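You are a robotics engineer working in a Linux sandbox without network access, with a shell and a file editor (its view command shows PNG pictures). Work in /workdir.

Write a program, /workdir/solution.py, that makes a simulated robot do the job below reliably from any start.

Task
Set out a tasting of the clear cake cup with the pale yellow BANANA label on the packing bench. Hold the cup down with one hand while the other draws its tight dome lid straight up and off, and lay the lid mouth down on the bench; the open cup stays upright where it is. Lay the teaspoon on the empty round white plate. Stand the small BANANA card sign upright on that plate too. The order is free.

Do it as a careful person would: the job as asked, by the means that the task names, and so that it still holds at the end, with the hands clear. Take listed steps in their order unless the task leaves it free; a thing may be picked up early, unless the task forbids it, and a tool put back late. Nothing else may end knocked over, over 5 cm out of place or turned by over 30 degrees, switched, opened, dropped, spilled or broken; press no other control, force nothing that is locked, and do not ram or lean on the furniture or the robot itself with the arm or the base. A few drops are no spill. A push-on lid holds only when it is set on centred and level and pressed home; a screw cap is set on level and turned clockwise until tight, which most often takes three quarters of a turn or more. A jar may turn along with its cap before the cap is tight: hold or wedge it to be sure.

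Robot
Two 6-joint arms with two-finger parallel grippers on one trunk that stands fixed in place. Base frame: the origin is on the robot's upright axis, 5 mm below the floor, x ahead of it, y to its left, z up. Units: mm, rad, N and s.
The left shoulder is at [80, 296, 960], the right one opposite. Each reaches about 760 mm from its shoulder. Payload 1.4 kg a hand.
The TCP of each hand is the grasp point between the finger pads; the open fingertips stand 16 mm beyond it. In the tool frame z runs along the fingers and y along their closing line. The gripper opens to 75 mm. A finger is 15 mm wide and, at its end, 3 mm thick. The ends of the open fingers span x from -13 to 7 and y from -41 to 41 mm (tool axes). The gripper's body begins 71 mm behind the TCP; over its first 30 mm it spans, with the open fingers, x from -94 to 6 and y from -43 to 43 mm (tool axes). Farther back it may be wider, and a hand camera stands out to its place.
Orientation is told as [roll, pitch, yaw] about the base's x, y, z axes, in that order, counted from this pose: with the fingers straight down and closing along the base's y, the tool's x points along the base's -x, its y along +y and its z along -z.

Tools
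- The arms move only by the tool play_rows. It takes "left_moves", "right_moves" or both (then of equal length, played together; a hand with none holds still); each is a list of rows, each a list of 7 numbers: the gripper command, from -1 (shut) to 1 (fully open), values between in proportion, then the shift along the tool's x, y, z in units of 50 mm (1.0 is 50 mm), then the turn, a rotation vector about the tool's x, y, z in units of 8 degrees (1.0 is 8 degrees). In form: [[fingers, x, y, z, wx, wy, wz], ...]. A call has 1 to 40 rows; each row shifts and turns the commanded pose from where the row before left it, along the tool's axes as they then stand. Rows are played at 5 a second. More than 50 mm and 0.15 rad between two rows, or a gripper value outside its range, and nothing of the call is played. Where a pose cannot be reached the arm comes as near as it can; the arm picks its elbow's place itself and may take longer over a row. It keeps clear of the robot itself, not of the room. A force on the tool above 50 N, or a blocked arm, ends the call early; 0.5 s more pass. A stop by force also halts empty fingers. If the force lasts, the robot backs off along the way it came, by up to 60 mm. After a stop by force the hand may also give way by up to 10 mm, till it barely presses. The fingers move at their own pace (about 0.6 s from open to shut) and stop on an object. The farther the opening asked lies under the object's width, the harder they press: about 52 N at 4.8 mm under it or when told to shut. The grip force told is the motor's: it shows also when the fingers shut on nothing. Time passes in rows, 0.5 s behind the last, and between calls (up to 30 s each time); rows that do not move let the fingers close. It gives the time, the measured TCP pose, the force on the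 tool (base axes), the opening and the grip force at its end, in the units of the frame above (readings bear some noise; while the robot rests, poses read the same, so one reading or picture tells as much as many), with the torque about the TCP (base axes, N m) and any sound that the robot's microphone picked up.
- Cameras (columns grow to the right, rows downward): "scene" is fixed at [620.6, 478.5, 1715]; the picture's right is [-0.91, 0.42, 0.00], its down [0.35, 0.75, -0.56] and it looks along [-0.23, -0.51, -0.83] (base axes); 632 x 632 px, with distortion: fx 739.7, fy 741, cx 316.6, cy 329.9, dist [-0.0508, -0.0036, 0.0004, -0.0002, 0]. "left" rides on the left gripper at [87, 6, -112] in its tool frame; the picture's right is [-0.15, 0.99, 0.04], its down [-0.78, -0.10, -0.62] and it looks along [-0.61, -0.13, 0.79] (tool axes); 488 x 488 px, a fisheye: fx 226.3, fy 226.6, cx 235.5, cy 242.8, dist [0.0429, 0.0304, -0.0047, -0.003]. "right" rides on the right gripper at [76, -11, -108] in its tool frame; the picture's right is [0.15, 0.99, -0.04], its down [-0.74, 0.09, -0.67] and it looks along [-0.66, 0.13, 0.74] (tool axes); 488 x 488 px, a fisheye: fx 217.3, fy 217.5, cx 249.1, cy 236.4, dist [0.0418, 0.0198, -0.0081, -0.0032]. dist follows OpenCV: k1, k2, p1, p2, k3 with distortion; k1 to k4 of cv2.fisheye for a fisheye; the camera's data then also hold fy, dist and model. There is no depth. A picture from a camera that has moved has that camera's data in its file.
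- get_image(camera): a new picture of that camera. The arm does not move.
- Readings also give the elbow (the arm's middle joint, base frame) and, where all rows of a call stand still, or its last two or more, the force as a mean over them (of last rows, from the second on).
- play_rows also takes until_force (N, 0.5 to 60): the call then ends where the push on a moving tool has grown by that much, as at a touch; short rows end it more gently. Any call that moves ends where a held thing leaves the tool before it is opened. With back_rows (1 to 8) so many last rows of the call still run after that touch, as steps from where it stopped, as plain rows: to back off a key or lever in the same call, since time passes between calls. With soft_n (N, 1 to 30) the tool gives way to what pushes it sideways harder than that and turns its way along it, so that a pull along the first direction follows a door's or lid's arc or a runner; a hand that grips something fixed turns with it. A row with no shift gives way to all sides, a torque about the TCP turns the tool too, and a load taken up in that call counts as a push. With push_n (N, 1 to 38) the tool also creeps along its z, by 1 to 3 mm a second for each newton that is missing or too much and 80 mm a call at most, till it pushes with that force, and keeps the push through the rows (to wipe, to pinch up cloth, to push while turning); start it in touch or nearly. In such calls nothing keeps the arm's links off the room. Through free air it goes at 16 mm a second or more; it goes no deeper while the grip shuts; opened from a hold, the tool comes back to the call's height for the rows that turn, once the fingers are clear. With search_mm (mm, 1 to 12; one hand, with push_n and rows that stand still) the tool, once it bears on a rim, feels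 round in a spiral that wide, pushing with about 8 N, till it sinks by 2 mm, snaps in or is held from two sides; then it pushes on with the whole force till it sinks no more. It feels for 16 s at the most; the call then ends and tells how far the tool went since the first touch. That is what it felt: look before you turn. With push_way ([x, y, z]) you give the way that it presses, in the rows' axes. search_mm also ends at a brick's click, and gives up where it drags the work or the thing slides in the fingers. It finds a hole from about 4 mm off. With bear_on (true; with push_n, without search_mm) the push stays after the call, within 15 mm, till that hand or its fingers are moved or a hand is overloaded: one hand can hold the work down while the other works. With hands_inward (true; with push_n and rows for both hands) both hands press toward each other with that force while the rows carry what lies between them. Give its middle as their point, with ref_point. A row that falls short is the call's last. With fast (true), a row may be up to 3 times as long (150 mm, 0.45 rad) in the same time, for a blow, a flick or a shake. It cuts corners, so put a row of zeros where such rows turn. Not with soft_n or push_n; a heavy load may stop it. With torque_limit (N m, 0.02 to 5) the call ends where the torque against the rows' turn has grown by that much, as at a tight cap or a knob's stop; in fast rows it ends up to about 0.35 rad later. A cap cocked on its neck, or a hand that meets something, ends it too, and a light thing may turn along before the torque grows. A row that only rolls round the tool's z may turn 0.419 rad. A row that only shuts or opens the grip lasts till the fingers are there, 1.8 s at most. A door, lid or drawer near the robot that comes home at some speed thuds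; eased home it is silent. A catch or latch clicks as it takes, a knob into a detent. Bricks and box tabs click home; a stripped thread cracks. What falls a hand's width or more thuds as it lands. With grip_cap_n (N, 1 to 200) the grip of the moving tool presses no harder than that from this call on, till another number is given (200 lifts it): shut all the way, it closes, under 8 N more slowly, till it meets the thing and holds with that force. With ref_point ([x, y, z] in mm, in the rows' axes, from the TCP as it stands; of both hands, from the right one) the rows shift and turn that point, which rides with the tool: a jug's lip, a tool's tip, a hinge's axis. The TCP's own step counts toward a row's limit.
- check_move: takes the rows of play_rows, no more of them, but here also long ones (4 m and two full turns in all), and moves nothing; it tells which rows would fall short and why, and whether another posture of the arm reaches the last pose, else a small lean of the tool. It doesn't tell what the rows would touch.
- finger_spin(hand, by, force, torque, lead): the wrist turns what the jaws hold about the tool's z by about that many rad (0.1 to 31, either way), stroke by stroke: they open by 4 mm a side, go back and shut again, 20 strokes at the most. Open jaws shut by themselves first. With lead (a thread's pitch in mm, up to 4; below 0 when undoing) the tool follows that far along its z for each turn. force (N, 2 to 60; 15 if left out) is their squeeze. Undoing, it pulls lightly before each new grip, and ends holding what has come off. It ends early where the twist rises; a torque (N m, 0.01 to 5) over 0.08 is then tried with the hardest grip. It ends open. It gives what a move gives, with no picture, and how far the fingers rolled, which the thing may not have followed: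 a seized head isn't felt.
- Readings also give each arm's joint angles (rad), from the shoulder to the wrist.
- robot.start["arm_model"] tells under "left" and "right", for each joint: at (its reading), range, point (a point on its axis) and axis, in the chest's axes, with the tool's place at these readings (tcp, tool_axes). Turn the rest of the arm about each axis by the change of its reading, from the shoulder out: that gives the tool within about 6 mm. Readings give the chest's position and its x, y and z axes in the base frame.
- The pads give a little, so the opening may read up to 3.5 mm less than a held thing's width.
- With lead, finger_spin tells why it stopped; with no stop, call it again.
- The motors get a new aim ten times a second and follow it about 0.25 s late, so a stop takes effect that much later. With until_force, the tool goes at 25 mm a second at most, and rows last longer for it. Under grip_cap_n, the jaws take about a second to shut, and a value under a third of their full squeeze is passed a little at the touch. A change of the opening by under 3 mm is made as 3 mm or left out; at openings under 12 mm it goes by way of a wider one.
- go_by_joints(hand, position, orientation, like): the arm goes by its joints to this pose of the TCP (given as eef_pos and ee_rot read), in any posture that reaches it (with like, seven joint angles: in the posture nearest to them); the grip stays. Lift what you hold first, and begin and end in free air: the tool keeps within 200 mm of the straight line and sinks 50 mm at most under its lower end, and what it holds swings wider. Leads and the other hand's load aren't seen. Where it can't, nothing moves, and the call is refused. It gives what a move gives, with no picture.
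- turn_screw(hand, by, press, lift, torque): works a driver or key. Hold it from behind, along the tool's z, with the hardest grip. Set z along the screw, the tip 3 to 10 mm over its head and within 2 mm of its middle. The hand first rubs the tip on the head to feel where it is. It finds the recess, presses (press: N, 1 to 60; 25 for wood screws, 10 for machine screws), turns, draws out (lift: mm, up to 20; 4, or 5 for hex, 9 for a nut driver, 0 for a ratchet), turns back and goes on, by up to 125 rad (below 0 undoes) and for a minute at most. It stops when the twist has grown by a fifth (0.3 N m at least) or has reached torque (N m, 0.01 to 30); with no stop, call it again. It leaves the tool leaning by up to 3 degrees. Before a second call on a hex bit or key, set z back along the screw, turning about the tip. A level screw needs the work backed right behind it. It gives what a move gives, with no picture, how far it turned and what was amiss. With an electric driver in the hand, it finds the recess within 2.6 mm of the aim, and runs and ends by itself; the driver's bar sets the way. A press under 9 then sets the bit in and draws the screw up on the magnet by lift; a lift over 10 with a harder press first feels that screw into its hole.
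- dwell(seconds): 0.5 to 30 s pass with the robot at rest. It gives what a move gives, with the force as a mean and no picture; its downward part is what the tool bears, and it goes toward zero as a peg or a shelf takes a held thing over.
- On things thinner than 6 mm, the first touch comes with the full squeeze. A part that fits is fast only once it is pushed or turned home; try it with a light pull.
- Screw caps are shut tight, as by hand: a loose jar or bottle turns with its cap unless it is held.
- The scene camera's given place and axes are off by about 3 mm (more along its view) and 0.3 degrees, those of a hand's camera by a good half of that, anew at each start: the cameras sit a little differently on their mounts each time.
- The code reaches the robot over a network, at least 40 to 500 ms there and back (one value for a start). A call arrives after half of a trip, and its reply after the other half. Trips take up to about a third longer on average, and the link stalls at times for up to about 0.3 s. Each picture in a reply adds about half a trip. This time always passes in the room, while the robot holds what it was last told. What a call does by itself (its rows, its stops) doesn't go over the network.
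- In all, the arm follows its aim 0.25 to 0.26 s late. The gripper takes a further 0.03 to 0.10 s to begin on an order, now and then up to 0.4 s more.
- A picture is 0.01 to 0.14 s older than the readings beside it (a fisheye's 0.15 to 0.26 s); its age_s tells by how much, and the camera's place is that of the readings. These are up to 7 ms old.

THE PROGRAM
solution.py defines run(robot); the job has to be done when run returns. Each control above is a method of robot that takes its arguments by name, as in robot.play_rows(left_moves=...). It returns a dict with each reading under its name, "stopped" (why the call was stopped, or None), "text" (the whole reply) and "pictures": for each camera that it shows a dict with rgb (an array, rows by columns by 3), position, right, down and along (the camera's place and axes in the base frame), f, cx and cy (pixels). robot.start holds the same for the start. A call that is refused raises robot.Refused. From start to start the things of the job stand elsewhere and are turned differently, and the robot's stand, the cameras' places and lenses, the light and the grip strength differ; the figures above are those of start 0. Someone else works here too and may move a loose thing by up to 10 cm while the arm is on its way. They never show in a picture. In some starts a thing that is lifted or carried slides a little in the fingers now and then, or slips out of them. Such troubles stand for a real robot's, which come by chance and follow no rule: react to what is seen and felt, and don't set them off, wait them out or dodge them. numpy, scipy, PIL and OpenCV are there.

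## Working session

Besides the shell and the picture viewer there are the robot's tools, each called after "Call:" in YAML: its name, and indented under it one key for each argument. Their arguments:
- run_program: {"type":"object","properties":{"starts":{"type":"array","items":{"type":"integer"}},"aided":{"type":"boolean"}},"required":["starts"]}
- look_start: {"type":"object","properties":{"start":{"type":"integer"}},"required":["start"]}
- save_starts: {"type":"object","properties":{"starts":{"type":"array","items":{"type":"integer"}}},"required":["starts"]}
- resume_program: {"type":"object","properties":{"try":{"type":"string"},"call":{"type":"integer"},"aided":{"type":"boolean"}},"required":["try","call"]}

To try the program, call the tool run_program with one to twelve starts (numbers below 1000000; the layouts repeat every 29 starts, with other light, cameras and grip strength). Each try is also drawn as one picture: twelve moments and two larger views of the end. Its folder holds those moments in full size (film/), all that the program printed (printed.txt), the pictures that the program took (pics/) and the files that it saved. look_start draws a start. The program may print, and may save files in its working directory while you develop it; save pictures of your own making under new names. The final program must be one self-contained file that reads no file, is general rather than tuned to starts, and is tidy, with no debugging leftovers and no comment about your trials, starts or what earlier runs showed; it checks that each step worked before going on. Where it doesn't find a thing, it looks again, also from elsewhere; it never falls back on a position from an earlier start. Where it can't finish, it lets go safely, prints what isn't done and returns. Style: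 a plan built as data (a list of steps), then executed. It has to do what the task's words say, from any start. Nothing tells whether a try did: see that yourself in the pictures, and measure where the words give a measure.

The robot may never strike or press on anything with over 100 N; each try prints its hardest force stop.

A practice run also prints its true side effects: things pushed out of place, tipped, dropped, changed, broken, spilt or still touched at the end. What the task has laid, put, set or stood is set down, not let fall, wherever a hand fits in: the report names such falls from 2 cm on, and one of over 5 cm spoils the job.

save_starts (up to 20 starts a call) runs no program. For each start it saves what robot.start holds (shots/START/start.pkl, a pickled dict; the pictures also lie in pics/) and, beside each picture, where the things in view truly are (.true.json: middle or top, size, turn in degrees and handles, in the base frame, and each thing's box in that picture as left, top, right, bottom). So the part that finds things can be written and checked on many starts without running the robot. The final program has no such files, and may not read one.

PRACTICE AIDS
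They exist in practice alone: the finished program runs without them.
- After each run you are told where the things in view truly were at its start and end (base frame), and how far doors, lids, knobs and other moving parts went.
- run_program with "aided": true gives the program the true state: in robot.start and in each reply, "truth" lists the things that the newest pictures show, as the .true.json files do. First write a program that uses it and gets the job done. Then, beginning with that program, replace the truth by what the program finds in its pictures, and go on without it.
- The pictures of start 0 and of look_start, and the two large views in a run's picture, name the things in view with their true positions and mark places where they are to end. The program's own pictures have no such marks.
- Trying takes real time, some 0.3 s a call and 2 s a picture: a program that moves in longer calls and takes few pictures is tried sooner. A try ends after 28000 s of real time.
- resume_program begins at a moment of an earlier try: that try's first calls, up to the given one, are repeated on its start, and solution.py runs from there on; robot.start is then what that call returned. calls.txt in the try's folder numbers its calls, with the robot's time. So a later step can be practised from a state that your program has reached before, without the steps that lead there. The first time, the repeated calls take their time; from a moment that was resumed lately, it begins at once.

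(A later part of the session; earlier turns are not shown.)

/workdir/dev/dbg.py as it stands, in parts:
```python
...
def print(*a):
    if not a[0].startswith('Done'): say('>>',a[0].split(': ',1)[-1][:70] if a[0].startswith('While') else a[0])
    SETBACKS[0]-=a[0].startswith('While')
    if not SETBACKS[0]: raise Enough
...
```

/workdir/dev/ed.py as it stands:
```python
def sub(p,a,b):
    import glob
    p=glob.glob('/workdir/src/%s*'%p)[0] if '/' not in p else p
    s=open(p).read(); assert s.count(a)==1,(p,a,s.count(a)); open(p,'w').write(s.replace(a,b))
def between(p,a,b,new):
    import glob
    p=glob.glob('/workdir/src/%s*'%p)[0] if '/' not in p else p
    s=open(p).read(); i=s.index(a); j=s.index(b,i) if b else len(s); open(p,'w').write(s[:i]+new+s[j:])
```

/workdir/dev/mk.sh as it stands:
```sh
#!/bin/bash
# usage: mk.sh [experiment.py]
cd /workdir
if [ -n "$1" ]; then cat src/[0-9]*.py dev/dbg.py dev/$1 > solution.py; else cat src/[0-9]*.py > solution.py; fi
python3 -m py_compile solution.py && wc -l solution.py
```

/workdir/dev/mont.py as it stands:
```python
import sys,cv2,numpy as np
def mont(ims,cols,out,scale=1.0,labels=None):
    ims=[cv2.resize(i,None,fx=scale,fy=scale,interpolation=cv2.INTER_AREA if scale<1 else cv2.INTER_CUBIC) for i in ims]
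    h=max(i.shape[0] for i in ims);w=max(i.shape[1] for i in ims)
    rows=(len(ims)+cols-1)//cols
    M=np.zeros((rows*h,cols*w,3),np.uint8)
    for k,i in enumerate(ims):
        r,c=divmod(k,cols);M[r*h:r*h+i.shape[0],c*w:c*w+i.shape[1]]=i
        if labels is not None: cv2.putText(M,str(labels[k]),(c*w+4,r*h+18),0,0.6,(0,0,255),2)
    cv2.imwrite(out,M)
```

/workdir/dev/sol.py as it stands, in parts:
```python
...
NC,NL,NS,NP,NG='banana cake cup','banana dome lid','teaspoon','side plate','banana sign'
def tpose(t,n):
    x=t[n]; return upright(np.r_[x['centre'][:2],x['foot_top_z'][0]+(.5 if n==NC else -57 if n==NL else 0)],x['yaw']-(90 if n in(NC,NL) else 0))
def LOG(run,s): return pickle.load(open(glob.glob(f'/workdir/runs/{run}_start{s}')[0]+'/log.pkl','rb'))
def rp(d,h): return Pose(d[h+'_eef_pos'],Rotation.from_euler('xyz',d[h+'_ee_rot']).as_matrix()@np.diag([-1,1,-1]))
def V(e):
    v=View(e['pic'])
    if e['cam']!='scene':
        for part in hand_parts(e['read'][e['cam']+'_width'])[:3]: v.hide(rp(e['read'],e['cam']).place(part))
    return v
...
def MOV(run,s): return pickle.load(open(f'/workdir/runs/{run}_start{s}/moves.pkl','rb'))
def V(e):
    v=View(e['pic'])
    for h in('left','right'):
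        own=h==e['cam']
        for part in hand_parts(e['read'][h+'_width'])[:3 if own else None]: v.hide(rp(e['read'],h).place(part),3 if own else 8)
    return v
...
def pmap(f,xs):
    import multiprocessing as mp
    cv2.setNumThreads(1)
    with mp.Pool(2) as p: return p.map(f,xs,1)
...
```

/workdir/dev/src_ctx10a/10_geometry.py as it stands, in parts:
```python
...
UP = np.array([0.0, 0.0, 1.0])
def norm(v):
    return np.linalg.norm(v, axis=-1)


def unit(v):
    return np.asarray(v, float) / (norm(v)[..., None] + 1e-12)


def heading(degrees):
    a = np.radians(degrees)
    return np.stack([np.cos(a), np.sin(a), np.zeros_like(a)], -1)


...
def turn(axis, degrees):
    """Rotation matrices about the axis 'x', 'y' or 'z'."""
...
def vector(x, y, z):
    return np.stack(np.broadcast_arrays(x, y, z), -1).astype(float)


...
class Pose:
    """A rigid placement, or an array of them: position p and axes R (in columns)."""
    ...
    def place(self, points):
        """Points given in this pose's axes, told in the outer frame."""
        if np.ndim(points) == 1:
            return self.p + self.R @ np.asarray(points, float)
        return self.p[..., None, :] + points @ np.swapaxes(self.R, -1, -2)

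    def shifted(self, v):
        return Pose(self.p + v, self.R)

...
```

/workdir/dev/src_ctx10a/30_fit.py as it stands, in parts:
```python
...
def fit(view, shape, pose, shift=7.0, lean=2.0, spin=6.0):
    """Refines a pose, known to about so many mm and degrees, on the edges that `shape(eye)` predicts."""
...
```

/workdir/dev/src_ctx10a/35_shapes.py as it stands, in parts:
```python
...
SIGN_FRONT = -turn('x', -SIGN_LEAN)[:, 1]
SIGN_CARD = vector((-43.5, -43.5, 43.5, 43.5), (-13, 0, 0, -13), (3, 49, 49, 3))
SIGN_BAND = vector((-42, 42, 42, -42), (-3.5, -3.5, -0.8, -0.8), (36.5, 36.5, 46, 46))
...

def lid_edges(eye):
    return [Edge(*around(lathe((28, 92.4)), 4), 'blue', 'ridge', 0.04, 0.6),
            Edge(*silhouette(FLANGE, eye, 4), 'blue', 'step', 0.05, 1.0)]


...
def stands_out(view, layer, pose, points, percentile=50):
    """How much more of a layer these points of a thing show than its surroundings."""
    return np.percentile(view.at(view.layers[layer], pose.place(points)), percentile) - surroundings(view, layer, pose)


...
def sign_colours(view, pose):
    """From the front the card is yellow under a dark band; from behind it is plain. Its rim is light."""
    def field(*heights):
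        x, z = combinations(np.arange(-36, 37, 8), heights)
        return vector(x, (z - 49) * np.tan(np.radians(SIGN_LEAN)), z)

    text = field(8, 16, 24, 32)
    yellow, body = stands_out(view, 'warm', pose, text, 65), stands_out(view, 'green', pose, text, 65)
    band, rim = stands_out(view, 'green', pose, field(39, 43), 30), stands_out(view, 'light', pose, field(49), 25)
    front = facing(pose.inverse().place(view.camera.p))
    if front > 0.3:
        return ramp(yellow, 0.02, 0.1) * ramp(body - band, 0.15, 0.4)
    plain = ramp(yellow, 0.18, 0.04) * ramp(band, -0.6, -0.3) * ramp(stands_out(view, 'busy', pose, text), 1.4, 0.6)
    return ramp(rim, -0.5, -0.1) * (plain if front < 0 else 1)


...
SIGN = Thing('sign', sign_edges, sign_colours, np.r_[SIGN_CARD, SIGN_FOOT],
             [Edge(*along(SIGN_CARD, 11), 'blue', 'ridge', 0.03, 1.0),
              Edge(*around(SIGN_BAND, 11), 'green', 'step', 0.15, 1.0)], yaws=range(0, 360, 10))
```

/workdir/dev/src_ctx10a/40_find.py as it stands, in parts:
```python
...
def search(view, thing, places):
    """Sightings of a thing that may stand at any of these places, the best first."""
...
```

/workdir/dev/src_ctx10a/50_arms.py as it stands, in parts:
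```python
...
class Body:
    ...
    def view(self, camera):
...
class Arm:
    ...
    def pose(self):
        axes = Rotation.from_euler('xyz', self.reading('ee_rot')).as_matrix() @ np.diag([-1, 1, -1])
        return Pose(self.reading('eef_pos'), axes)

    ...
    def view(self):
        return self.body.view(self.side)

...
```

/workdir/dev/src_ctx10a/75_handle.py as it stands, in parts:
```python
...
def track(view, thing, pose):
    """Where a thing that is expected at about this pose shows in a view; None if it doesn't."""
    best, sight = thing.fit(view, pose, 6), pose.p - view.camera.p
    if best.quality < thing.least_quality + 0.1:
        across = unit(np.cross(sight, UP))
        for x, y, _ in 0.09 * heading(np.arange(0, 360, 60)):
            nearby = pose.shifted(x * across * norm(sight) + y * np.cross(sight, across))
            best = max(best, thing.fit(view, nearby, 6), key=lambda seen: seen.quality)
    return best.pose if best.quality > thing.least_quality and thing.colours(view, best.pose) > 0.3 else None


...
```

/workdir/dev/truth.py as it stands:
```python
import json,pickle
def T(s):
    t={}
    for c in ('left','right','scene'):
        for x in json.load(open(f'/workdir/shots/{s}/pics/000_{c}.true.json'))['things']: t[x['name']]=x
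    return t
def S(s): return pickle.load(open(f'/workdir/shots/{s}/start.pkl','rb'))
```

```bash
cd /workdir && cat > dev/q6.py <<'EOF'
import os; os.environ['OMP_NUM_THREADS']=os.environ['OPENBLAS_NUM_THREADS']='1'
exec(open('/workdir/dev/sol.py').read())
import re
J=[(m[1],int(m[2])) for d in sorted(glob.glob('/workdir/runs/05[1237]_start*')) if os.path.exists(d+'/log.pkl') for m in [re.search(r'(\d+)_start(\d+)$',d)] if m]
C0,B0,F0=SIGN_CARD.copy(),SIGN_BAND.copy(),SIGN_FOOT.copy()
def track2(view,thing,pose):
    best, sight = thing.fit(view, pose, 6), pose.p - view.camera.p
    across = unit(np.cross(sight, UP))
    for x, y, _ in 0.09 * heading(np.arange(0, 360, 60)):
        nearby = pose.shifted(x * across * norm(sight) + y * np.cross(sight, across))
        best = max(best, thing.fit(view, nearby, 6), key=lambda seen: seen.quality)
    return best
def track3(view,thing,pose):
    p=track(view,thing,pose)
    return max((thing.fit(view,p@Pose((x,0,0)),4) for x in (-20,0,20)),key=lambda seen: seen.quality)
def one(a):
    global SIGN_CARD,SIGN_BAND,SIGN_FOOT
    run,s=a
    L=LOG(run,s); M=MOV(run,s); look=None; outs={}
    for e in L:
        for name,exp,got in e.get('tracks',[]):
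            h=e['cam']
            if name=='sign' and got is not None and NG in e['truth']:
                look=(e,Pose(*got),Pose(*exp))
            if name=='plate' and got is not None and look and NG in e['truth'] and NP in e['truth']:
                P=Pose(*got); t=e['truth']; H=rp(e['read'],h)
                T=tpose(t,NP); c=np.array(t[NG]['centre'])-T.p
                P0=Pose(P.p,P.R@turn('z',-P.yaw)); cs=P0.place(c)
                fw=unit((H.R[:,2]-H.R[:,0]*0.5)*(1,1,0))
                g=[r for n,k,r in M if n>look[0]['n'] and r[h+'_width']<6][0]; G=rp(g,h); fw2=unit((G.R[:,2]-G.R[:,0]*0.5)*(1,1,0))
                outs[look[0]['n']]=(look,(cs-H.p)@fw,G,fw2,t[NG]['size'])
    R=[]
    for look,ahead,G,fw2,size in outs.values():
        v=V(look[0]); r=[]
        for k in (1,1.03):
            SIGN_CARD,SIGN_BAND,SIGN_FOOT=C0*k,B0*k,F0*k
            for f in (track2,track3):
                b=f(v,SIGN,look[2]); r+=[ahead-(b.pose.place(np.array([0,0,25.]))-G.p)@fw2,b.quality*100]
        r=[ahead-(look[1].place(np.array([0,0,25.]))-G.p)@fw2, SIGN.fit(v,look[2],6).quality*100]+r
        print(s,np.int32(size),np.int32(np.round(r)),flush=True); R.append(r)
    return R
R=np.array(sum(pmap(one,J),[])); print(R.mean(0),R.std(0))
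EOF
time python3 dev/q6.py
```

```text
119 [86 28 48] [ 0 42  0 47  0 47 -3 46 -1 42]
118 [87 28 49] [11 52 10 52 11 51  8 52  8 52]
122 [89 29 50] [  3  56   3  56   3  57 -11  57  -2  57]
132 [89 29 50] [13 53 14 56 13 55 11 56 12 53]
138 [88 29 49] [-1 59  0 60 -1 60 -4 59 -4 58]
140 [91 30 51] [ 1 53  1 53  8 56  4 55  4 56]
23 [89 29 50] [ 4 53  5 57  4 55  1 55  4 53]
7 [91 30 51] [16 59 16 60 16 59 12 59 12 59]
106 [92 30 51] [16 57 16 56 17 56 12 58 14 56]
120 [88 29 49] [-2 56 -3 56 -2 56 -6 56 -6 56]
121 [91 30 51] [11 50 12 50 15 50 10 50 12 51]
123 [91 30 51] [-5 59  6 56 13 59 10 60 10 59]
124 [90 29 50] [ -3  52  -8  53  -3  52  -3  52 -13  53]
125 [89 29 50] [ 9 52  9 52 10 51  5 52  9 51]
7 [91 30 51] [14 61 15 61 15 61 11 61 11 61]
127 [87 28 49] [ 1 56  3 58  2 57 -2 56 -2 57]
129 [92 30 51] [13 43  7 43 -9 46 15 43 15 43]
128 [90 29 50] [ 1 51  1 53  1 53 -2 52 -3 52]
131 [87 28 49] [ 7 57  7 56  7 57  3 57  3 57]
130 [91 30 51] [13 29 13 48 18 49 13 48 15 48]
134 [87 28 49] [-13  53   5  54   9  51   4  55   6  53]
136 [90 29 50] [31 32 13 51 11 51 10 51  9 51]
137 [92 30 51] [ 6 55  6 57  6 57  2 57  2 55]
130 [91 30 51] [19 49 19 51 20 51 15 50 16 50]
133 [85 28 48] [ 1 49 -2 51  1 49 -3 50 -2 50]
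139 [89 29 50] [ 0 44 -1 48 -1 47 -4 47 -4 48]
141 [90 29 50] [ 7 58  7 59  7 58  3 58  2 58]
142 [88 29 49] [ 2 54  2 54  3 55 -1 54 -1 55]
143 [91 30 51] [12 51 11 52 12 51  8 51  8 51]
145 [88 29 49] [10 55 10 56 10 55  6 55  6 55]
155 [89 29 50] [ 4 53  8 52  4 52  5 53  5 52]
146 [86 28 48] [-39  25 -39  36 -12  53 -42  36 -15  54]
146 [86 28 48] [ 1 32  1 32  1 32 -4 33 -4 33]
[ 4.9 50.3  5.  52.6  6.4 53.   2.5 52.6  3.9 52.7] [11.3  8.9 10.   6.2  7.6  5.4 10.3  6.2  7.7  5.5]
real	0m21.603s
user	0m40.517s
sys	0m0.452s
```

```bash
cd /workdir && cat > /tmp/e.py <<'EOF'
exec(open('/workdir/dev/ed.py').read())
between('35','SIGN_CARD = ','\n\ndef lid_edges','''SIGN_CARD = vector((-44.8, -44.8, 44.8, 44.8), (-13.3, 0, 0, -13.3), (3, 50, 50, 3))
SIGN_BAND = vector((-43.2, 43.2, 43.2, -43.2), (-3.6, -3.6, -0.8, -0.8), (37.3, 37.3, 47, 47))
SIGN_FOOT = vector((-44.8, -44.8, 44.8, 44.8), (-13.3, 15, 15, -13.3), 3)
''')
sub('35','(z - 49) *','(z - 50) *')
sub('35',"field(39, 43), 30), stands_out(view, 'light', pose, field(49), 25)","field(40, 44), 30), stands_out(view, 'light', pose, field(50), 25)")
sub('75','''    return best.pose if best.quality''','''    if thing is SIGN:  # its long edges fit nearly as well when they are slid along themselves
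        slid = [thing.fit(view, best.pose @ Pose((x, 0, 0)), 4) for x in (-20, 0, 20)]
        best = max(best, *slid, key=lambda seen: seen.quality)
    return best.pose if best.quality''')
EOF
python3 /tmp/e.py; time python3 dev/m1.py "[('057',s) for s in (130,133,139,141,142,143,144,145,146,155)]+[('053',s) for s in (126,127,128,129,131,134,136,137)]+[('057',s,-1) for s in (130,133,139,141,142,143,145,146,155)]"
```

```text
(130,) | 0.73 e6 bad 0.31 @861 | 0.56 e2 bad 0.06 @276 | 0.83 e8 bad 0.18 @5 30s
(133,) | 0.76 e8 bad 0.00 @508 | 0.49 e10 bad 0.00 @141 | 0.86 e6 bad 0.30 @4 31s
(141,) | 0.76 e7 | 0.55 e3 bad 0.07 @325 | 0.81 e2 bad 0.41 @2 28s
(139,) | 0.52 e6 bad 0.07 @886 | 0.59 e13 bad 0.11 @356 | 0.69 e6 bad 0.20 @3 32s
(142,) | 0.68 e6 bad 0.03 @710 | 0.73 e5 bad 0.27 @108 | 0.98 e5 bad 0.01 @514 30s
(143,) | 0.91 e3 | 0.94 e8 bad 0.02 @169 | 0.77 e6 bad 0.04 @653 32s
(144,) | 0.51 e7 | 0.81 e4 bad 0.00 @225 | 0.75 e10 bad 0.05 @4 31s
(145,) | 0.79 e6 bad 0.08 @771 | 0.94 e3 bad 0.03 @136 | 0.49 e0 bad 0.09 @46 32s
(146,) | 0.70 e14 bad 0.05 @36 | 0.26 e6 bad 0.07 @76 | 0.88 e0 bad 0.29 @36 31s
(155,) | 0.59 e9 | 0.90 e10 bad 0.04 @390 | 0.91 e9 bad 0.07 @589 32s
(126,) | 0.38 e3 bad 0.11 @777 | 0.90 e16 bad 0.02 @230 | 0.68 e3 bad 0.40 @8 32s
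(127,) | 0.72 e2 bad 0.01 @566 | 0.90 e12 | 0.64 e10 bad 0.23 @14 30s
(128,) | 0.79 e2 bad 0.04 @816 | 0.98 e12 bad 0.00 @111 | 0.37 e5 bad 0.35 @10 33s
(129,) | 0.51 e10 bad 0.45 @827 | 0.79 e27 bad 0.02 @202 | 0.80 e10 bad 0.03 @311 33s
(131,) | 0.54 e2 | 0.61 e8 bad 0.01 @485 | 0.92 e4 bad 0.27 @7 31s
(134,) | 0.76 e3 bad 0.17 @883 | 0.74 e2 bad 0.05 @6 | 0.72 e2 bad 0.22 @3 31s
(136,) | 0.69 e6 bad 0.17 @829 | 0.64 e2 bad 0.00 @124 | 1.07 e4 bad 0.04 @537 33s
(137,) | 0.58 e3 bad 0.19 @719 | 0.79 e0 bad 0.00 @190 | 0.99 e4 bad 0.05 @626 31s
(130, -1) | 1.05 e5 bad 0.23 @840 | 0.99 e2 bad 0.05 @498 | 0.39 e4 bad 0.04 @213 | 0.22 e17 bad 0.04 @263 33s
(133, -1) | 1.03 e7 bad 0.00 @533 | 0.88 e7 bad 0.04 @230 | 0.69 e6 bad 0.58 @102 | 0.66 e8 bad 0.15 @36 36s
(139, -1) | 0.87 e7 bad 0.15 @888 | 0.73 e3 bad 0.02 @155 | 0.43 e6 bad 0.06 @538 | 0.57 e29 bad 0.39 @30 35s
(141, -1) | 0.93 e4 | 0.96 e5 bad 0.04 @286 | 0.53 e3 bad 0.04 @20 | 0.62 e7 bad 0.06 @208 33s
(142, -1) | 0.94 e11 bad 0.09 @697 | 1.07 e7 | 0.24 e9 bad 0.25 @8 !!! | 0.63 e6 bad 0.10 @191 34s
(143, -1) | 1.13 e3 bad 0.02 @616 | 1.18 e3 bad 0.04 @224 | 0.44 e6 bad 0.04 @299 | 0.60 e13 bad 0.04 @211 38s
(145, -1) | 1.04 e7 | 1.02 e2 bad 0.06 @375 | 0.54 e2 bad 0.19 @245 | 0.38 e6 bad 0.09 @124 35s
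(146, -1) | 0.84 e13 | 0.89 e24 bad 0.10 @400 | 0.20 e15 bad 0.13 @63 | 0.40 e2 bad 0.08 @344 33s
(155, -1) | 1.35 e25 | 0.24 e18 bad 0.03 @299 | 0.51 e11 bad 0.05 @85 | 0.54 e12 bad 0.31 @12 33s
real	7m32.001s
user	14m14.879s
sys	0m9.702s
```

```bash
cd /workdir && awk 'length>120' src/*.py; grep -n 'say(' src/*.py; bash dev/mk.sh; python3 -m pyflakes solution.py 2>/dev/null | head; grep -n "truth\|open(" solution.py
```

```text
1608 solution.py
1564:def is_open(bench):
```

Call:
run_program:
  starts: [200,201,202,203,204,205,206,207,208,209]

```text
start 200: the program ran to its end; ended at 266 s after 162 calls; force stops 0; side effects: cup banana was pushed out of place; cup banana was moved or tipped; picture: runs/058_start200/film.png
truly, at the start (base frame, mm): banana cake cup middle [541.0, 259.0, 931.0], turned -74.0 degrees; teaspoon middle [560.0, 127.0, 910.0], turned -140.0 degrees; side plate middle [530.0, -89.0, 913.0], turned -169.0 degrees; banana sign middle [508.0, -244.0, 927.0], turned 120.0 degrees; small banana cake middle [541.0, 259.0, 937.0], turned -46.0 degrees; banana dome lid middle [541.0, 259.0, 978.0], turned -74.0 degrees; left bench cupboard door middle [428.0, 202.0, 513.0], turned to 0.0 degrees (shut 0.0, open 108.0); right bench cupboard door middle [452.0, -364.0, 513.0], turned to 0.0 degrees (shut 0.0, open 108.0); carrot cake cup middle [711.0, -430.0, 931.0], turned -82.0 degrees; small carrot cake middle [711.0, -430.0, 937.0], turned -155.0 degrees; carrot dome lid middle [711.0, -430.0, 978.0], turned -82.0 degrees
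truly, at the end (base frame, mm): banana cake cup middle [507.0, 408.0, 931.0], turned -65.0 degrees; teaspoon middle [539.0, -58.0, 918.0], turned 168.0 degrees; side plate middle [530.0, -89.0, 913.0], turned -169.0 degrees; banana sign middle [526.0, -106.0, 934.0], turned 175.0 degrees; small banana cake middle [507.0, 408.0, 937.0], turned -37.0 degrees; banana dome lid middle [585.0, 106.0, 921.0], turned -97.0 degrees; carrot dome lid middle [711.0, -430.0, 978.0], turned -82.0 degrees; small carrot cake middle [711.0, -430.0, 937.0], turned -155.0 degrees; carrot cake cup middle [711.0, -430.0, 931.0], turned -82.0 degrees; spare silk sunflower middle [766.0, -253.0, 954.0], turned 92.0 degrees; cream jug middle [696.0, -86.0, 953.0], turned 127.0 degrees; bud pot middle [764.0, -254.0, 929.0], turned 92.0 degrees; microwave door middle [822.0, 341.0, 1044.0], turned to 0.0 degrees (shut 0.0, open 100.0)
truly, parts that move: left bench cupboard door turns from 0 (shut) to 108 (open) degrees: 0 at the start, 0 to 0 on the way, 0 at the end; right bench cupboard door turns from 0 (shut) to 108 (open) degrees: 0 at the start, 0 to 0 on the way, 0 at the end; microwave door turns from 0 (shut) to 100 (open) degrees: 0 at the start, 0 to 0 on the way, 0 at the end; microwave power dial turns from 0 (shut) to 180 (open) degrees: 180 at the start, 180 to 180 on the way, 180 at the end; microwave timer dial turns from 0 (shut) to 300 (open) degrees: 0 at the start, 0 to 0 on the way, 0 at the end
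Done: lay the teaspoon on the plate.
Done: draw the lid off the banana cake cup.
Done: lay the lid mouth down on the bench.
Done: stand the sign on the plate.

start 201: the program ran to its end; ended at 262 s after 182 calls; force stops 0; side effects: none; picture: runs/058_start201/film.png
truly, at the start (base frame, mm): banana cake cup middle [523.0, 143.0, 932.0], turned -94.0 degrees; teaspoon middle [477.0, -24.0, 911.0], turned 163.0 degrees; side plate middle [504.0, -177.0, 914.0], turned 85.0 degrees; banana sign middle [521.0, -389.0, 929.0], turned 35.0 degrees; small banana cake middle [523.0, 143.0, 938.0], turned -66.0 degrees; banana dome lid middle [523.0, 143.0, 978.0], turned -94.0 degrees; bud pot middle [692.0, -395.0, 930.0], turned 86.0 degrees; spare silk sunflower middle [694.0, -395.0, 955.0], turned 86.0 degrees; right bench cupboard door middle [370.0, -471.0, 514.0], turned to 0.0 degrees (shut 0.0, open 108.0); cream jug middle [712.0, -200.0, 954.0], turned -139.0 degrees; left bench cupboard door middle [408.0, 94.0, 514.0], turned to 0.0 degrees (shut 0.0, open 108.0)
truly, at the end (base frame, mm): banana cake cup middle [519.0, 150.0, 932.0], turned -96.0 degrees; teaspoon middle [509.0, -211.0, 919.0], turned -177.0 degrees; side plate middle [505.0, -177.0, 914.0], turned 85.0 degrees; banana sign middle [509.0, -160.0, 935.0], turned 4.0 degrees; small banana cake middle [519.0, 149.0, 938.0], turned -66.0 degrees; spare silk sunflower middle [694.0, -395.0, 955.0], turned 86.0 degrees; bud pot middle [692.0, -395.0, 930.0], turned 86.0 degrees; cream jug middle [712.0, -200.0, 954.0], turned -139.0 degrees; banana dome lid middle [584.0, -1.0, 922.0], turned -81.0 degrees
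truly, parts that move: right bench cupboard door turns from 0 (shut) to 108 (open) degrees: 0 at the start, 0 to 0 on the way, 0 at the end; left bench cupboard door turns from 0 (shut) to 108 (open) degrees: 0 at the start, 0 to 0 on the way, 0 at the end; microwave door turns from 0 (shut) to 100 (open) degrees: 0 at the start, 0 to 0 on the way, 0 at the end; microwave power dial turns from 0 (shut) to 180 (open) degrees: 180 at the start, 180 to 180 on the way, 180 at the end; microwave timer dial turns from 0 (shut) to 300 (open) degrees: 0 at the start, 0 to 0 on the way, 0 at the end; microwave turntable turns from 0 (shut) to 90 (open) degrees: 0 at the start, 0 to 0 on the way, 0 at the end; cake turntable turns from 0 (shut) to 360 (open) degrees: 0 at the start, 0 to 0 on the way, 0 at the end
While trying to lay the teaspoon on the plate: the teaspoon is not where it was.
Done: lay the teaspoon on the plate.
Done: draw the lid off the banana cake cup.
Done: lay the lid mouth down on the bench.
Done: stand the sign on the plate.

start 202: the program ran to its end; ended at 316 s after 185 calls; force stops 0; side effects: none; picture: runs/058_start202/film.png
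truly, at the start (base frame, mm): banana cake cup middle [577.0, 120.0, 919.0], turned -113.0 degrees; teaspoon middle [559.0, -34.0, 898.0], turned -20.0 degrees; side plate middle [510.0, -245.0, 901.0], turned 11.0 degrees; banana sign middle [449.0, -462.0, 915.0], turned 12.0 degrees; small banana cake middle [577.0, 120.0, 925.0], turned -85.0 degrees; banana dome lid middle [577.0, 120.0, 966.0], turned -113.0 degrees; glass of glaze middle [693.0, -86.0, 933.0], turned 68.0 degrees; right bench cupboard door middle [407.0, -506.0, 501.0], turned to 0.0 degrees (shut 0.0, open 108.0); spare silk sunflower middle [734.0, -442.0, 942.0], turned 84.0 degrees; bud pot middle [731.0, -442.0, 917.0], turned 84.0 degrees
truly, at the end (base frame, mm): banana cake cup middle [582.0, 118.0, 919.0], turned -112.0 degrees; teaspoon middle [517.0, -213.0, 905.0], turned -2.0 degrees; side plate middle [511.0, -245.0, 901.0], turned 11.0 degrees; banana sign middle [508.0, -265.0, 921.0], turned 4.0 degrees; small banana cake middle [582.0, 118.0, 925.0], turned -83.0 degrees; banana dome lid middle [538.0, -44.0, 909.0], turned -149.0 degrees; spare silk sunflower middle [734.0, -442.0, 942.0], turned 84.0 degrees; bud pot middle [731.0, -442.0, 917.0], turned 84.0 degrees; cream jug middle [751.0, -279.0, 941.0], turned -153.0 degrees; glass of glaze middle [693.0, -86.0, 933.0], turned 68.0 degrees
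truly, parts that move: right bench cupboard door turns from 0 (shut) to 108 (open) degrees: 0 at the start, 0 to 0 on the way, 0 at the end; microwave door turns from 0 (shut) to 100 (open) degrees: 0 at the start, 0 to 0 on the way, 0 at the end; microwave power dial turns from 0 (shut) to 180 (open) degrees: 180 at the start, 180 to 180 on the way, 180 at the end; microwave timer dial turns from 0 (shut) to 300 (open) degrees: 0 at the start, 0 to 0 on the way, 0 at the end; left bench cupboard door turns from 0 (shut) to 108 (open) degrees: 0 at the start, 0 to 0 on the way, 0 at the end
While trying to lay the teaspoon on the plate: the teaspoon is not where it was.
Done: lay the teaspoon on the plate.
Done: draw the lid off the banana cake cup.
Done: lay the lid mouth down on the bench.
Done: stand the sign on the plate.

start 203: the program ran to its end; ended at 439 s after 299 calls; force stops 0; side effects: none; picture: runs/058_start203/film.png
truly, at the start (base frame, mm): banana cake cup middle [512.0, 226.0, 933.0], turned -97.0 degrees; teaspoon middle [501.0, 105.0, 912.0], turned 168.0 degrees; side plate middle [521.0, -50.0, 915.0], turned 94.0 degrees; banana sign middle [604.0, -238.0, 929.0], turned 22.0 degrees; small banana cake middle [512.0, 226.0, 939.0], turned -69.0 degrees; banana dome lid middle [512.0, 226.0, 979.0], turned -97.0 degrees; left bench cupboard door middle [390.0, 166.0, 515.0], turned to 0.0 degrees (shut 0.0, open 108.0); right bench cupboard door middle [436.0, -398.0, 515.0], turned to 0.0 degrees (shut 0.0, open 108.0); spare silk sunflower middle [746.0, -275.0, 955.0], turned 95.0 degrees; bud pot middle [743.0, -276.0, 931.0], turned 95.0 degrees
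truly, at the end (base frame, mm): banana cake cup middle [510.0, 207.0, 933.0], turned -99.0 degrees; teaspoon middle [520.0, -27.0, 918.0], turned -172.0 degrees; side plate middle [524.0, -48.0, 915.0], turned 93.0 degrees; banana sign middle [528.0, -72.0, 935.0], turned 10.0 degrees; banana dome lid middle [502.0, -347.0, 923.0], turned 164.0 degrees; small banana cake middle [510.0, 208.0, 939.0], turned -69.0 degrees; spare silk sunflower middle [746.0, -275.0, 955.0], turned 95.0 degrees; microwave door middle [778.0, 320.0, 1046.0], turned to 0.0 degrees (shut 0.0, open 100.0); bud pot middle [743.0, -276.0, 931.0], turned 95.0 degrees
truly, parts that move: left bench cupboard door turns from 0 (shut) to 108 (open) degrees: 0 at the start, 0 to 0 on the way, 0 at the end; right bench cupboard door turns from 0 (shut) to 108 (open) degrees: 0 at the start, 0 to 0 on the way, 0 at the end; microwave door turns from 0 (shut) to 100 (open) degrees: 0 at the start, 0 to 0 on the way, 0 at the end; microwave power dial turns from 0 (shut) to 180 (open) degrees: 180 at the start, 180 to 180 on the way, 180 at the end; microwave timer dial turns from 0 (shut) to 300 (open) degrees: 0 at the start, 0 to 0 on the way, 0 at the end; microwave turntable turns from 0 (shut) to 90 (open) degrees: 0 at the start, 0 to 0 on the way, 0 at the end
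While trying to stand the sign on the plate: the fingers missed the sign.
Done: lay the teaspoon on the plate.
Done: draw the lid off the banana cake cup.
Done: lay the lid mouth down on the bench.
Done: stand the sign on the plate.

start 204: the program ran to its end; ended at 396 s after 246 calls; force stops 0; side effects: none; picture: runs/058_start204/film.png
truly, at the start (base frame, mm): banana cake cup middle [551.0, 293.0, 933.0], turned -76.0 degrees; teaspoon middle [458.0, 120.0, 912.0], turned 176.0 degrees; side plate middle [537.0, -34.0, 915.0], turned 12.0 degrees; banana sign middle [515.0, -254.0, 929.0], turned -121.0 degrees; small banana cake middle [551.0, 293.0, 939.0], turned -48.0 degrees; banana dome lid middle [551.0, 293.0, 979.0], turned -76.0 degrees; left bench cupboard door middle [419.0, 227.0, 515.0], turned to 0.0 degrees (shut 0.0, open 108.0); right bench cupboard door middle [472.0, -337.0, 515.0], turned to 0.0 degrees (shut 0.0, open 108.0); glass of glaze middle [696.0, 115.0, 947.0], turned 135.0 degrees
truly, at the end (base frame, mm): banana cake cup middle [571.0, 293.0, 933.0], turned -95.0 degrees; teaspoon middle [542.0, -1.0, 919.0], turned 176.0 degrees; side plate middle [538.0, -33.0, 915.0], turned 12.0 degrees; banana sign middle [525.0, -53.0, 935.0], turned 177.0 degrees; small banana cake middle [570.0, 292.0, 939.0], turned -69.0 degrees; banana dome lid middle [592.0, 478.0, 923.0], turned -65.0 degrees; glass of glaze middle [696.0, 115.0, 947.0], turned 135.0 degrees; microwave door middle [804.0, 386.0, 1046.0], turned to 0.0 degrees (shut 0.0, open 100.0); spare silk sunflower middle [780.0, -210.0, 955.0], turned 95.0 degrees
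truly, parts that move: left bench cupboard door turns from 0 (shut) to 108 (open) degrees: 0 at the start, 0 to 0 on the way, 0 at the end; right bench cupboard door turns from 0 (shut) to 108 (open) degrees: 0 at the start, 0 to 0 on the way, 0 at the end; microwave door turns from 0 (shut) to 100 (open) degrees: 0 at the start, 0 to 0 on the way, 0 at the end; microwave power dial turns from 0 (shut) to 180 (open) degrees: 180 at the start, 180 to 180 on the way, 180 at the end; microwave timer dial turns from 0 (shut) to 300 (open) degrees: 0 at the start, 0 to 0 on the way, 0 at the end; microwave turntable turns from 0 (shut) to 90 (open) degrees: 0 at the start, 0 to 0 on the way, 0 at the end
While trying to draw the lid off the banana cake cup: something is in the way of the right hand.
Done: lay the teaspoon on the plate.
Done: draw the lid off the banana cake cup.
Done: lay the lid mouth down on the bench.
Done: stand the sign on the plate.

start 205: the program ran to its end; ended at 486 s after 308 calls; force stops 0; side effects: none; picture: runs/058_start205/film.png
truly, at the start (base frame, mm): banana cake cup middle [551.0, 234.0, 919.0], turned -87.0 degrees; teaspoon middle [553.0, 118.0, 898.0], turned 5.0 degrees; side plate middle [495.0, -54.0, 901.0], turned 11.0 degrees; banana sign middle [556.0, -291.0, 916.0], turned 32.0 degrees; small banana cake middle [551.0, 234.0, 925.0], turned -59.0 degrees; banana dome lid middle [551.0, 234.0, 966.0], turned -87.0 degrees; right bench cupboard door middle [405.0, -398.0, 501.0], turned to 0.0 degrees (shut 0.0, open 108.0); spare silk sunflower middle [725.0, -303.0, 942.0], turned 89.0 degrees; bud pot middle [722.0, -303.0, 917.0], turned 90.0 degrees; left bench cupboard door middle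 [410.0, 169.0, 501.0], turned to 0.0 degrees (shut 0.0, open 108.0); cream jug middle [683.0, -131.0, 941.0], turned 129.0 degrees; glass of glaze middle [661.0, 70.0, 934.0], turned 116.0 degrees
truly, at the end (base frame, mm): banana cake cup middle [551.0, 216.0, 919.0], turned -81.0 degrees; teaspoon middle [496.0, -20.0, 906.0], turned -4.0 degrees; side plate middle [496.0, -51.0, 901.0], turned 11.0 degrees; banana sign middle [506.0, -64.0, 922.0], turned -1.0 degrees; small banana cake middle [551.0, 217.0, 925.0], turned -54.0 degrees; banana dome lid middle [557.0, -418.0, 910.0], turned -153.0 degrees; spare silk sunflower middle [725.0, -303.0, 942.0], turned 89.0 degrees; carrot dome lid middle [721.0, -478.0, 966.0], turned -66.0 degrees; bud pot middle [722.0, -303.0, 917.0], turned 90.0 degrees; cream jug middle [683.0, -131.0, 941.0], turned 129.0 degrees; small carrot cake middle [721.0, -478.0, 925.0], turned -139.0 degrees; carrot cake cup middle [721.0, -478.0, 919.0], turned -66.0 degrees; glass of glaze middle [661.0, 70.0, 934.0], turned 116.0 degrees; microwave door middle [810.0, 287.0, 1032.0], turned to 0.0 degrees (shut 0.0, open 100.0)
truly, parts that move: right bench cupboard door turns from 0 (shut) to 108 (open) degrees: 0 at the start, 0 to 0 on the way, 0 at the end; left bench cupboard door turns from 0 (shut) to 108 (open) degrees: 0 at the start, 0 to 0 on the way, 0 at the end; microwave door turns from 0 (shut) to 100 (open) degrees: 0 at the start, 0 to 0 on the way, 0 at the end; microwave power dial turns from 0 (shut) to 180 (open) degrees: 180 at the start, 180 to 180 on the way, 180 at the end; microwave timer dial turns from 0 (shut) to 300 (open) degrees: 0 at the start, 0 to 0 on the way, 0 at the end; microwave turntable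 turns from 0 (shut) to 90 (open) degrees: 0 at the start, 0 to 0 on the way, 0 at the end; stand mixer head turns from 0 (shut) to 50 (open) degrees: -0 at the start, -0 to -0 on the way, -0 at the end; cake turntable turns from 0 (shut) to 360 (open) degrees: 0 at the start, 0 to 0 on the way, 0 at the end
Done: lay the teaspoon on the plate.
Done: draw the lid off the banana cake cup.
Done: lay the lid mouth down on the bench.
Done: stand the sign on the plate.

start 206: the program ran to its end; ended at 247 s after 184 calls; force stops 0; side effects: none; picture: runs/058_start206/film.png
truly, at the start (base frame, mm): banana cake cup middle [537.0, 323.0, 937.0], turned -76.0 degrees; teaspoon middle [521.0, 182.0, 916.0], turned -145.0 degrees; side plate middle [511.0, -54.0, 919.0], turned 92.0 degrees; banana sign middle [503.0, -332.0, 933.0], turned 92.0 degrees; small banana cake middle [537.0, 323.0, 943.0], turned -48.0 degrees; banana dome lid middle [537.0, 323.0, 983.0], turned -76.0 degrees; left bench cupboard door middle [414.0, 216.0, 519.0], turned to 0.0 degrees (shut 0.0, open 108.0); right bench cupboard door middle [455.0, -349.0, 519.0], turned to 0.0 degrees (shut 0.0, open 108.0); glass of glaze middle [670.0, 105.0, 951.0], turned 122.0 degrees
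truly, at the end (base frame, mm): banana cake cup middle [552.0, 326.0, 937.0], turned -83.0 degrees; teaspoon middle [515.0, -22.0, 924.0], turned 177.0 degrees; side plate middle [511.0, -54.0, 919.0], turned 92.0 degrees; banana sign middle [515.0, -75.0, 939.0], turned -168.0 degrees; small banana cake middle [551.0, 324.0, 943.0], turned -56.0 degrees; banana dome lid middle [546.0, 169.0, 927.0], turned -27.0 degrees; glass of glaze middle [670.0, 105.0, 951.0], turned 122.0 degrees; spare silk sunflower middle [766.0, -229.0, 960.0], turned 94.0 degrees; microwave door middle [804.0, 366.0, 1050.0], turned to 0.0 degrees (shut 0.0, open 100.0); carrot dome lid middle [789.0, -415.0, 983.0], turned -35.0 degrees; bud pot middle [763.0, -229.0, 935.0], turned 94.0 degrees
truly, parts that move: left bench cupboard door turns from 0 (shut) to 108 (open) degrees: 0 at the start, 0 to 0 on the way, 0 at the end; right bench cupboard door turns from 0 (shut) to 108 (open) degrees: 0 at the start, 0 to 0 on the way, 0 at the end; microwave door turns from 0 (shut) to 100 (open) degrees: 0 at the start, 0 to 0 on the way, 0 at the end; microwave power dial turns from 0 (shut) to 180 (open) degrees: 180 at the start, 180 to 180 on the way, 180 at the end; microwave timer dial turns from 0 (shut) to 300 (open) degrees: 0 at the start, 0 to 0 on the way, 0 at the end; stand mixer beater turns from 0 (shut) to 180 (open) degrees: 0 at the start, 0 to 0 on the way, 0 at the end; microwave turntable turns from 0 (shut) to 90 (open) degrees: 0 at the start, 0 to 0 on the way, 0 at the end
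Done: lay the teaspoon on the plate.
Done: draw the lid off the banana cake cup.
Done: lay the lid mouth down on the bench.
Done: stand the sign on the plate.

start 207: the program ran to its end; ended at 417 s after 250 calls; force stops 0; side effects: none; picture: runs/058_start207/film.png
truly, at the start (base frame, mm): banana cake cup middle [518.0, 263.0, 938.0], turned -79.0 degrees; teaspoon middle [569.0, 113.0, 917.0], turned -56.0 degrees; side plate middle [543.0, -49.0, 920.0], turned 102.0 degrees; banana sign middle [584.0, -225.0, 934.0], turned 15.0 degrees; small banana cake middle [518.0, 263.0, 944.0], turned -51.0 degrees; banana dome lid middle [518.0, 263.0, 985.0], turned -79.0 degrees; right bench cupboard door middle [431.0, -387.0, 520.0], turned to 0.0 degrees (shut 0.0, open 108.0); left bench cupboard door middle [407.0, 179.0, 520.0], turned to 0.0 degrees (shut 0.0, open 108.0); bud pot middle [743.0, -277.0, 936.0], turned 92.0 degrees; spare silk sunflower middle [745.0, -276.0, 961.0], turned 92.0 degrees
truly, at the end (base frame, mm): banana cake cup middle [514.0, 265.0, 938.0], turned -99.0 degrees; teaspoon middle [548.0, -20.0, 925.0], turned -16.0 degrees; side plate middle [543.0, -49.0, 920.0], turned 102.0 degrees; banana sign middle [535.0, -65.0, 940.0], turned -9.0 degrees; small banana cake middle [514.0, 265.0, 944.0], turned -72.0 degrees; banana dome lid middle [479.0, 131.0, 928.0], turned -151.0 degrees; spare silk sunflower middle [745.0, -276.0, 961.0], turned 92.0 degrees; bud pot middle [743.0, -277.0, 936.0], turned 92.0 degrees; carrot dome lid middle [738.0, -486.0, 985.0], turned -34.0 degrees; microwave door middle [801.0, 317.0, 1051.0], turned to 0.0 degrees (shut 0.0, open 100.0); small carrot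 cake middle [738.0, -486.0, 944.0], turned -107.0 degrees; carrot cake cup middle [738.0, -486.0, 938.0], turned -34.0 degrees
truly, parts that move: right bench cupboard door turns from 0 (shut) to 108 (open) degrees: 0 at the start, 0 to 0 on the way, 0 at the end; left bench cupboard door turns from 0 (shut) to 108 (open) degrees: 0 at the start, 0 to 0 on the way, 0 at the end; microwave door turns from 0 (shut) to 100 (open) degrees: 0 at the start, 0 to 0 on the way, 0 at the end; microwave power dial turns from 0 (shut) to 180 (open) degrees: 180 at the start, 180 to 180 on the way, 180 at the end; microwave timer dial turns from 0 (shut) to 300 (open) degrees: 0 at the start, 0 to 0 on the way, 0 at the end; microwave turntable turns from 0 (shut) to 90 (open) degrees: 0 at the start, 0 to 0 on the way, 0 at the end
While trying to stand the sign on the plate: the sign is not where it was.
Done: lay the teaspoon on the plate.
Done: draw the lid off the banana cake cup.
Done: lay the lid mouth down on the bench.
Done: stand the sign on the plate.

start 208: the program ran to its end; ended at 333 s after 218 calls; force stops 0; side effects: none; picture: runs/058_start208/film.png
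truly, at the start (base frame, mm): banana cake cup middle [563.0, 204.0, 929.0], turned -98.0 degrees; teaspoon middle [539.0, 33.0, 908.0], turned -4.0 degrees; side plate middle [484.0, -140.0, 911.0], turned 91.0 degrees; banana sign middle [544.0, -360.0, 926.0], turned -40.0 degrees; small banana cake middle [563.0, 204.0, 935.0], turned -70.0 degrees; banana dome lid middle [563.0, 204.0, 976.0], turned -98.0 degrees; cream jug middle [687.0, -193.0, 951.0], turned 134.0 degrees; right bench cupboard door middle [415.0, -450.0, 511.0], turned to 0.0 degrees (shut 0.0, open 108.0); bud pot middle [732.0, -357.0, 927.0], turned 89.0 degrees; spare silk sunflower middle [735.0, -357.0, 952.0], turned 89.0 degrees; left bench cupboard door middle [423.0, 117.0, 511.0], turned to 0.0 degrees (shut 0.0, open 108.0); carrot cake cup middle [688.0, -532.0, 929.0], turned -41.0 degrees; small carrot cake middle [688.0, -532.0, 935.0], turned -114.0 degrees
truly, at the end (base frame, mm): banana cake cup middle [574.0, 198.0, 929.0], turned -100.0 degrees; teaspoon middle [483.0, -106.0, 917.0], turned 7.0 degrees; side plate middle [488.0, -142.0, 911.0], turned 94.0 degrees; banana sign middle [497.0, -158.0, 932.0], turned 7.0 degrees; banana dome lid middle [483.0, 286.0, 919.0], turned -141.0 degrees; small banana cake middle [574.0, 198.0, 935.0], turned -72.0 degrees; spare silk sunflower middle [735.0, -357.0, 952.0], turned 89.0 degrees; cream jug middle [687.0, -193.0, 951.0], turned 134.0 degrees; carrot dome lid middle [688.0, -532.0, 976.0], turned -41.0 degrees; bud pot middle [732.0, -357.0, 927.0], turned 89.0 degrees; small carrot cake middle [688.0, -532.0, 935.0], turned -114.0 degrees; carrot cake cup middle [688.0, -532.0, 929.0], turned -41.0 degrees
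truly, parts that move: right bench cupboard door turns from 0 (shut) to 108 (open) degrees: 0 at the start, 0 to 0 on the way, 0 at the end; left bench cupboard door turns from 0 (shut) to 108 (open) degrees: 0 at the start, 0 to 0 on the way, 0 at the end; microwave door turns from 0 (shut) to 100 (open) degrees: 0 at the start, 0 to 0 on the way, 0 at the end; microwave power dial turns from 0 (shut) to 180 (open) degrees: 180 at the start, 180 to 180 on the way, 180 at the end; microwave timer dial turns from 0 (shut) to 300 (open) degrees: 0 at the start, 0 to 0 on the way, 0 at the end; microwave turntable turns from 0 (shut) to 90 (open) degrees: 0 at the start, 0 to 0 on the way, 0 at the end; stand mixer beater turns from 0 (shut) to 180 (open) degrees: 0 at the start, 0 to 0 on the way, 0 at the end
While trying to draw the lid off the banana cake cup: the lid has slipped out of the fingers.
While trying to lay the lid mouth down on the bench: the lid is not where it was.
While trying to lay the lid mouth down on the bench: the lid is not where it was.
Done: lay the teaspoon on the plate.
Done: draw the lid off the banana cake cup.
NOT done: lay the lid mouth down on the bench.
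Done: stand the sign on the plate.

start 209: the program ran to its end; ended at 420 s after 277 calls; force stops 0; side effects: cup banana tipped; cake banana tipped; cup banana was pushed out of place; cake banana was pushed out of place; cup banana was moved or tipped; picture: runs/058_start209/film.png
truly, at the start (base frame, mm): banana cake cup middle [592.0, 240.0, 934.0], turned -69.0 degrees; teaspoon middle [525.0, 67.0, 913.0], turned -30.0 degrees; side plate middle [549.0, -160.0, 916.0], turned 89.0 degrees; banana sign middle [641.0, -328.0, 931.0], turned 128.0 degrees; small banana cake middle [592.0, 240.0, 940.0], turned -41.0 degrees; banana dome lid middle [592.0, 240.0, 981.0], turned -69.0 degrees; cream jug middle [747.0, -124.0, 956.0], turned 164.0 degrees; right bench cupboard door middle [529.0, -414.0, 516.0], turned to 0.0 degrees (shut 0.0, open 108.0); carrot cake cup middle [785.0, -490.0, 934.0], turned -132.0 degrees; small carrot cake middle [785.0, -490.0, 940.0], turned 155.0 degrees; bud pot middle [831.0, -279.0, 932.0], turned 97.0 degrees; spare silk sunflower middle [834.0, -278.0, 957.0], turned 97.0 degrees; left bench cupboard door middle [461.0, 148.0, 516.0], turned to 0.0 degrees (shut 0.0, open 108.0); carrot dome lid middle [785.0, -490.0, 981.0], turned -132.0 degrees
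truly, at the end (base frame, mm): banana cake cup middle [634.0, 279.0, 955.0], turned -32.0 degrees; teaspoon middle [543.0, -126.0, 923.0], turned -15.0 degrees; side plate middle [549.0, -160.0, 916.0], turned 89.0 degrees; banana sign middle [526.0, -168.0, 937.0], turned 148.0 degrees; banana dome lid middle [610.0, 239.0, 959.0], turned -32.0 degrees; small banana cake middle [626.0, 264.0, 952.0], turned -24.0 degrees
truly, parts that move: right bench cupboard door turns from 0 (shut) to 108 (open) degrees: 0 at the start, 0 to 0 on the way, 0 at the end; left bench cupboard door turns from 0 (shut) to 108 (open) degrees: 0 at the start, 0 to 0 on the way, 0 at the end; microwave power dial turns from 0 (shut) to 180 (open) degrees: 180 at the start, 180 to 180 on the way, 180 at the end; microwave timer dial turns from 0 (shut) to 300 (open) degrees: 0 at the start, 0 to 0 on the way, 0 at the end; microwave door turns from 0 (shut) to 100 (open) degrees: 0 at the start, 0 to 0 on the way, 0 at the end; microwave turntable turns from 0 (shut) to 90 (open) degrees: 0 at the start, 0 to 0 on the way, 0 at the end
While trying to draw the lid off the banana cake cup: the lid did not come off.
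While trying to draw the lid off the banana cake cup: the two hands cannot both reach the cup.
Cannot draw the lid off the banana cake cup: it is not to be seen from any lookout.
Cannot lay the lid mouth down on the bench: it is not to be seen from any lookout.
NOT done: lay the teaspoon on the plate.
NOT done: draw the lid off the banana cake cup.
NOT done: lay the lid mouth down on the bench.
Done: stand the sign on the plate.
```

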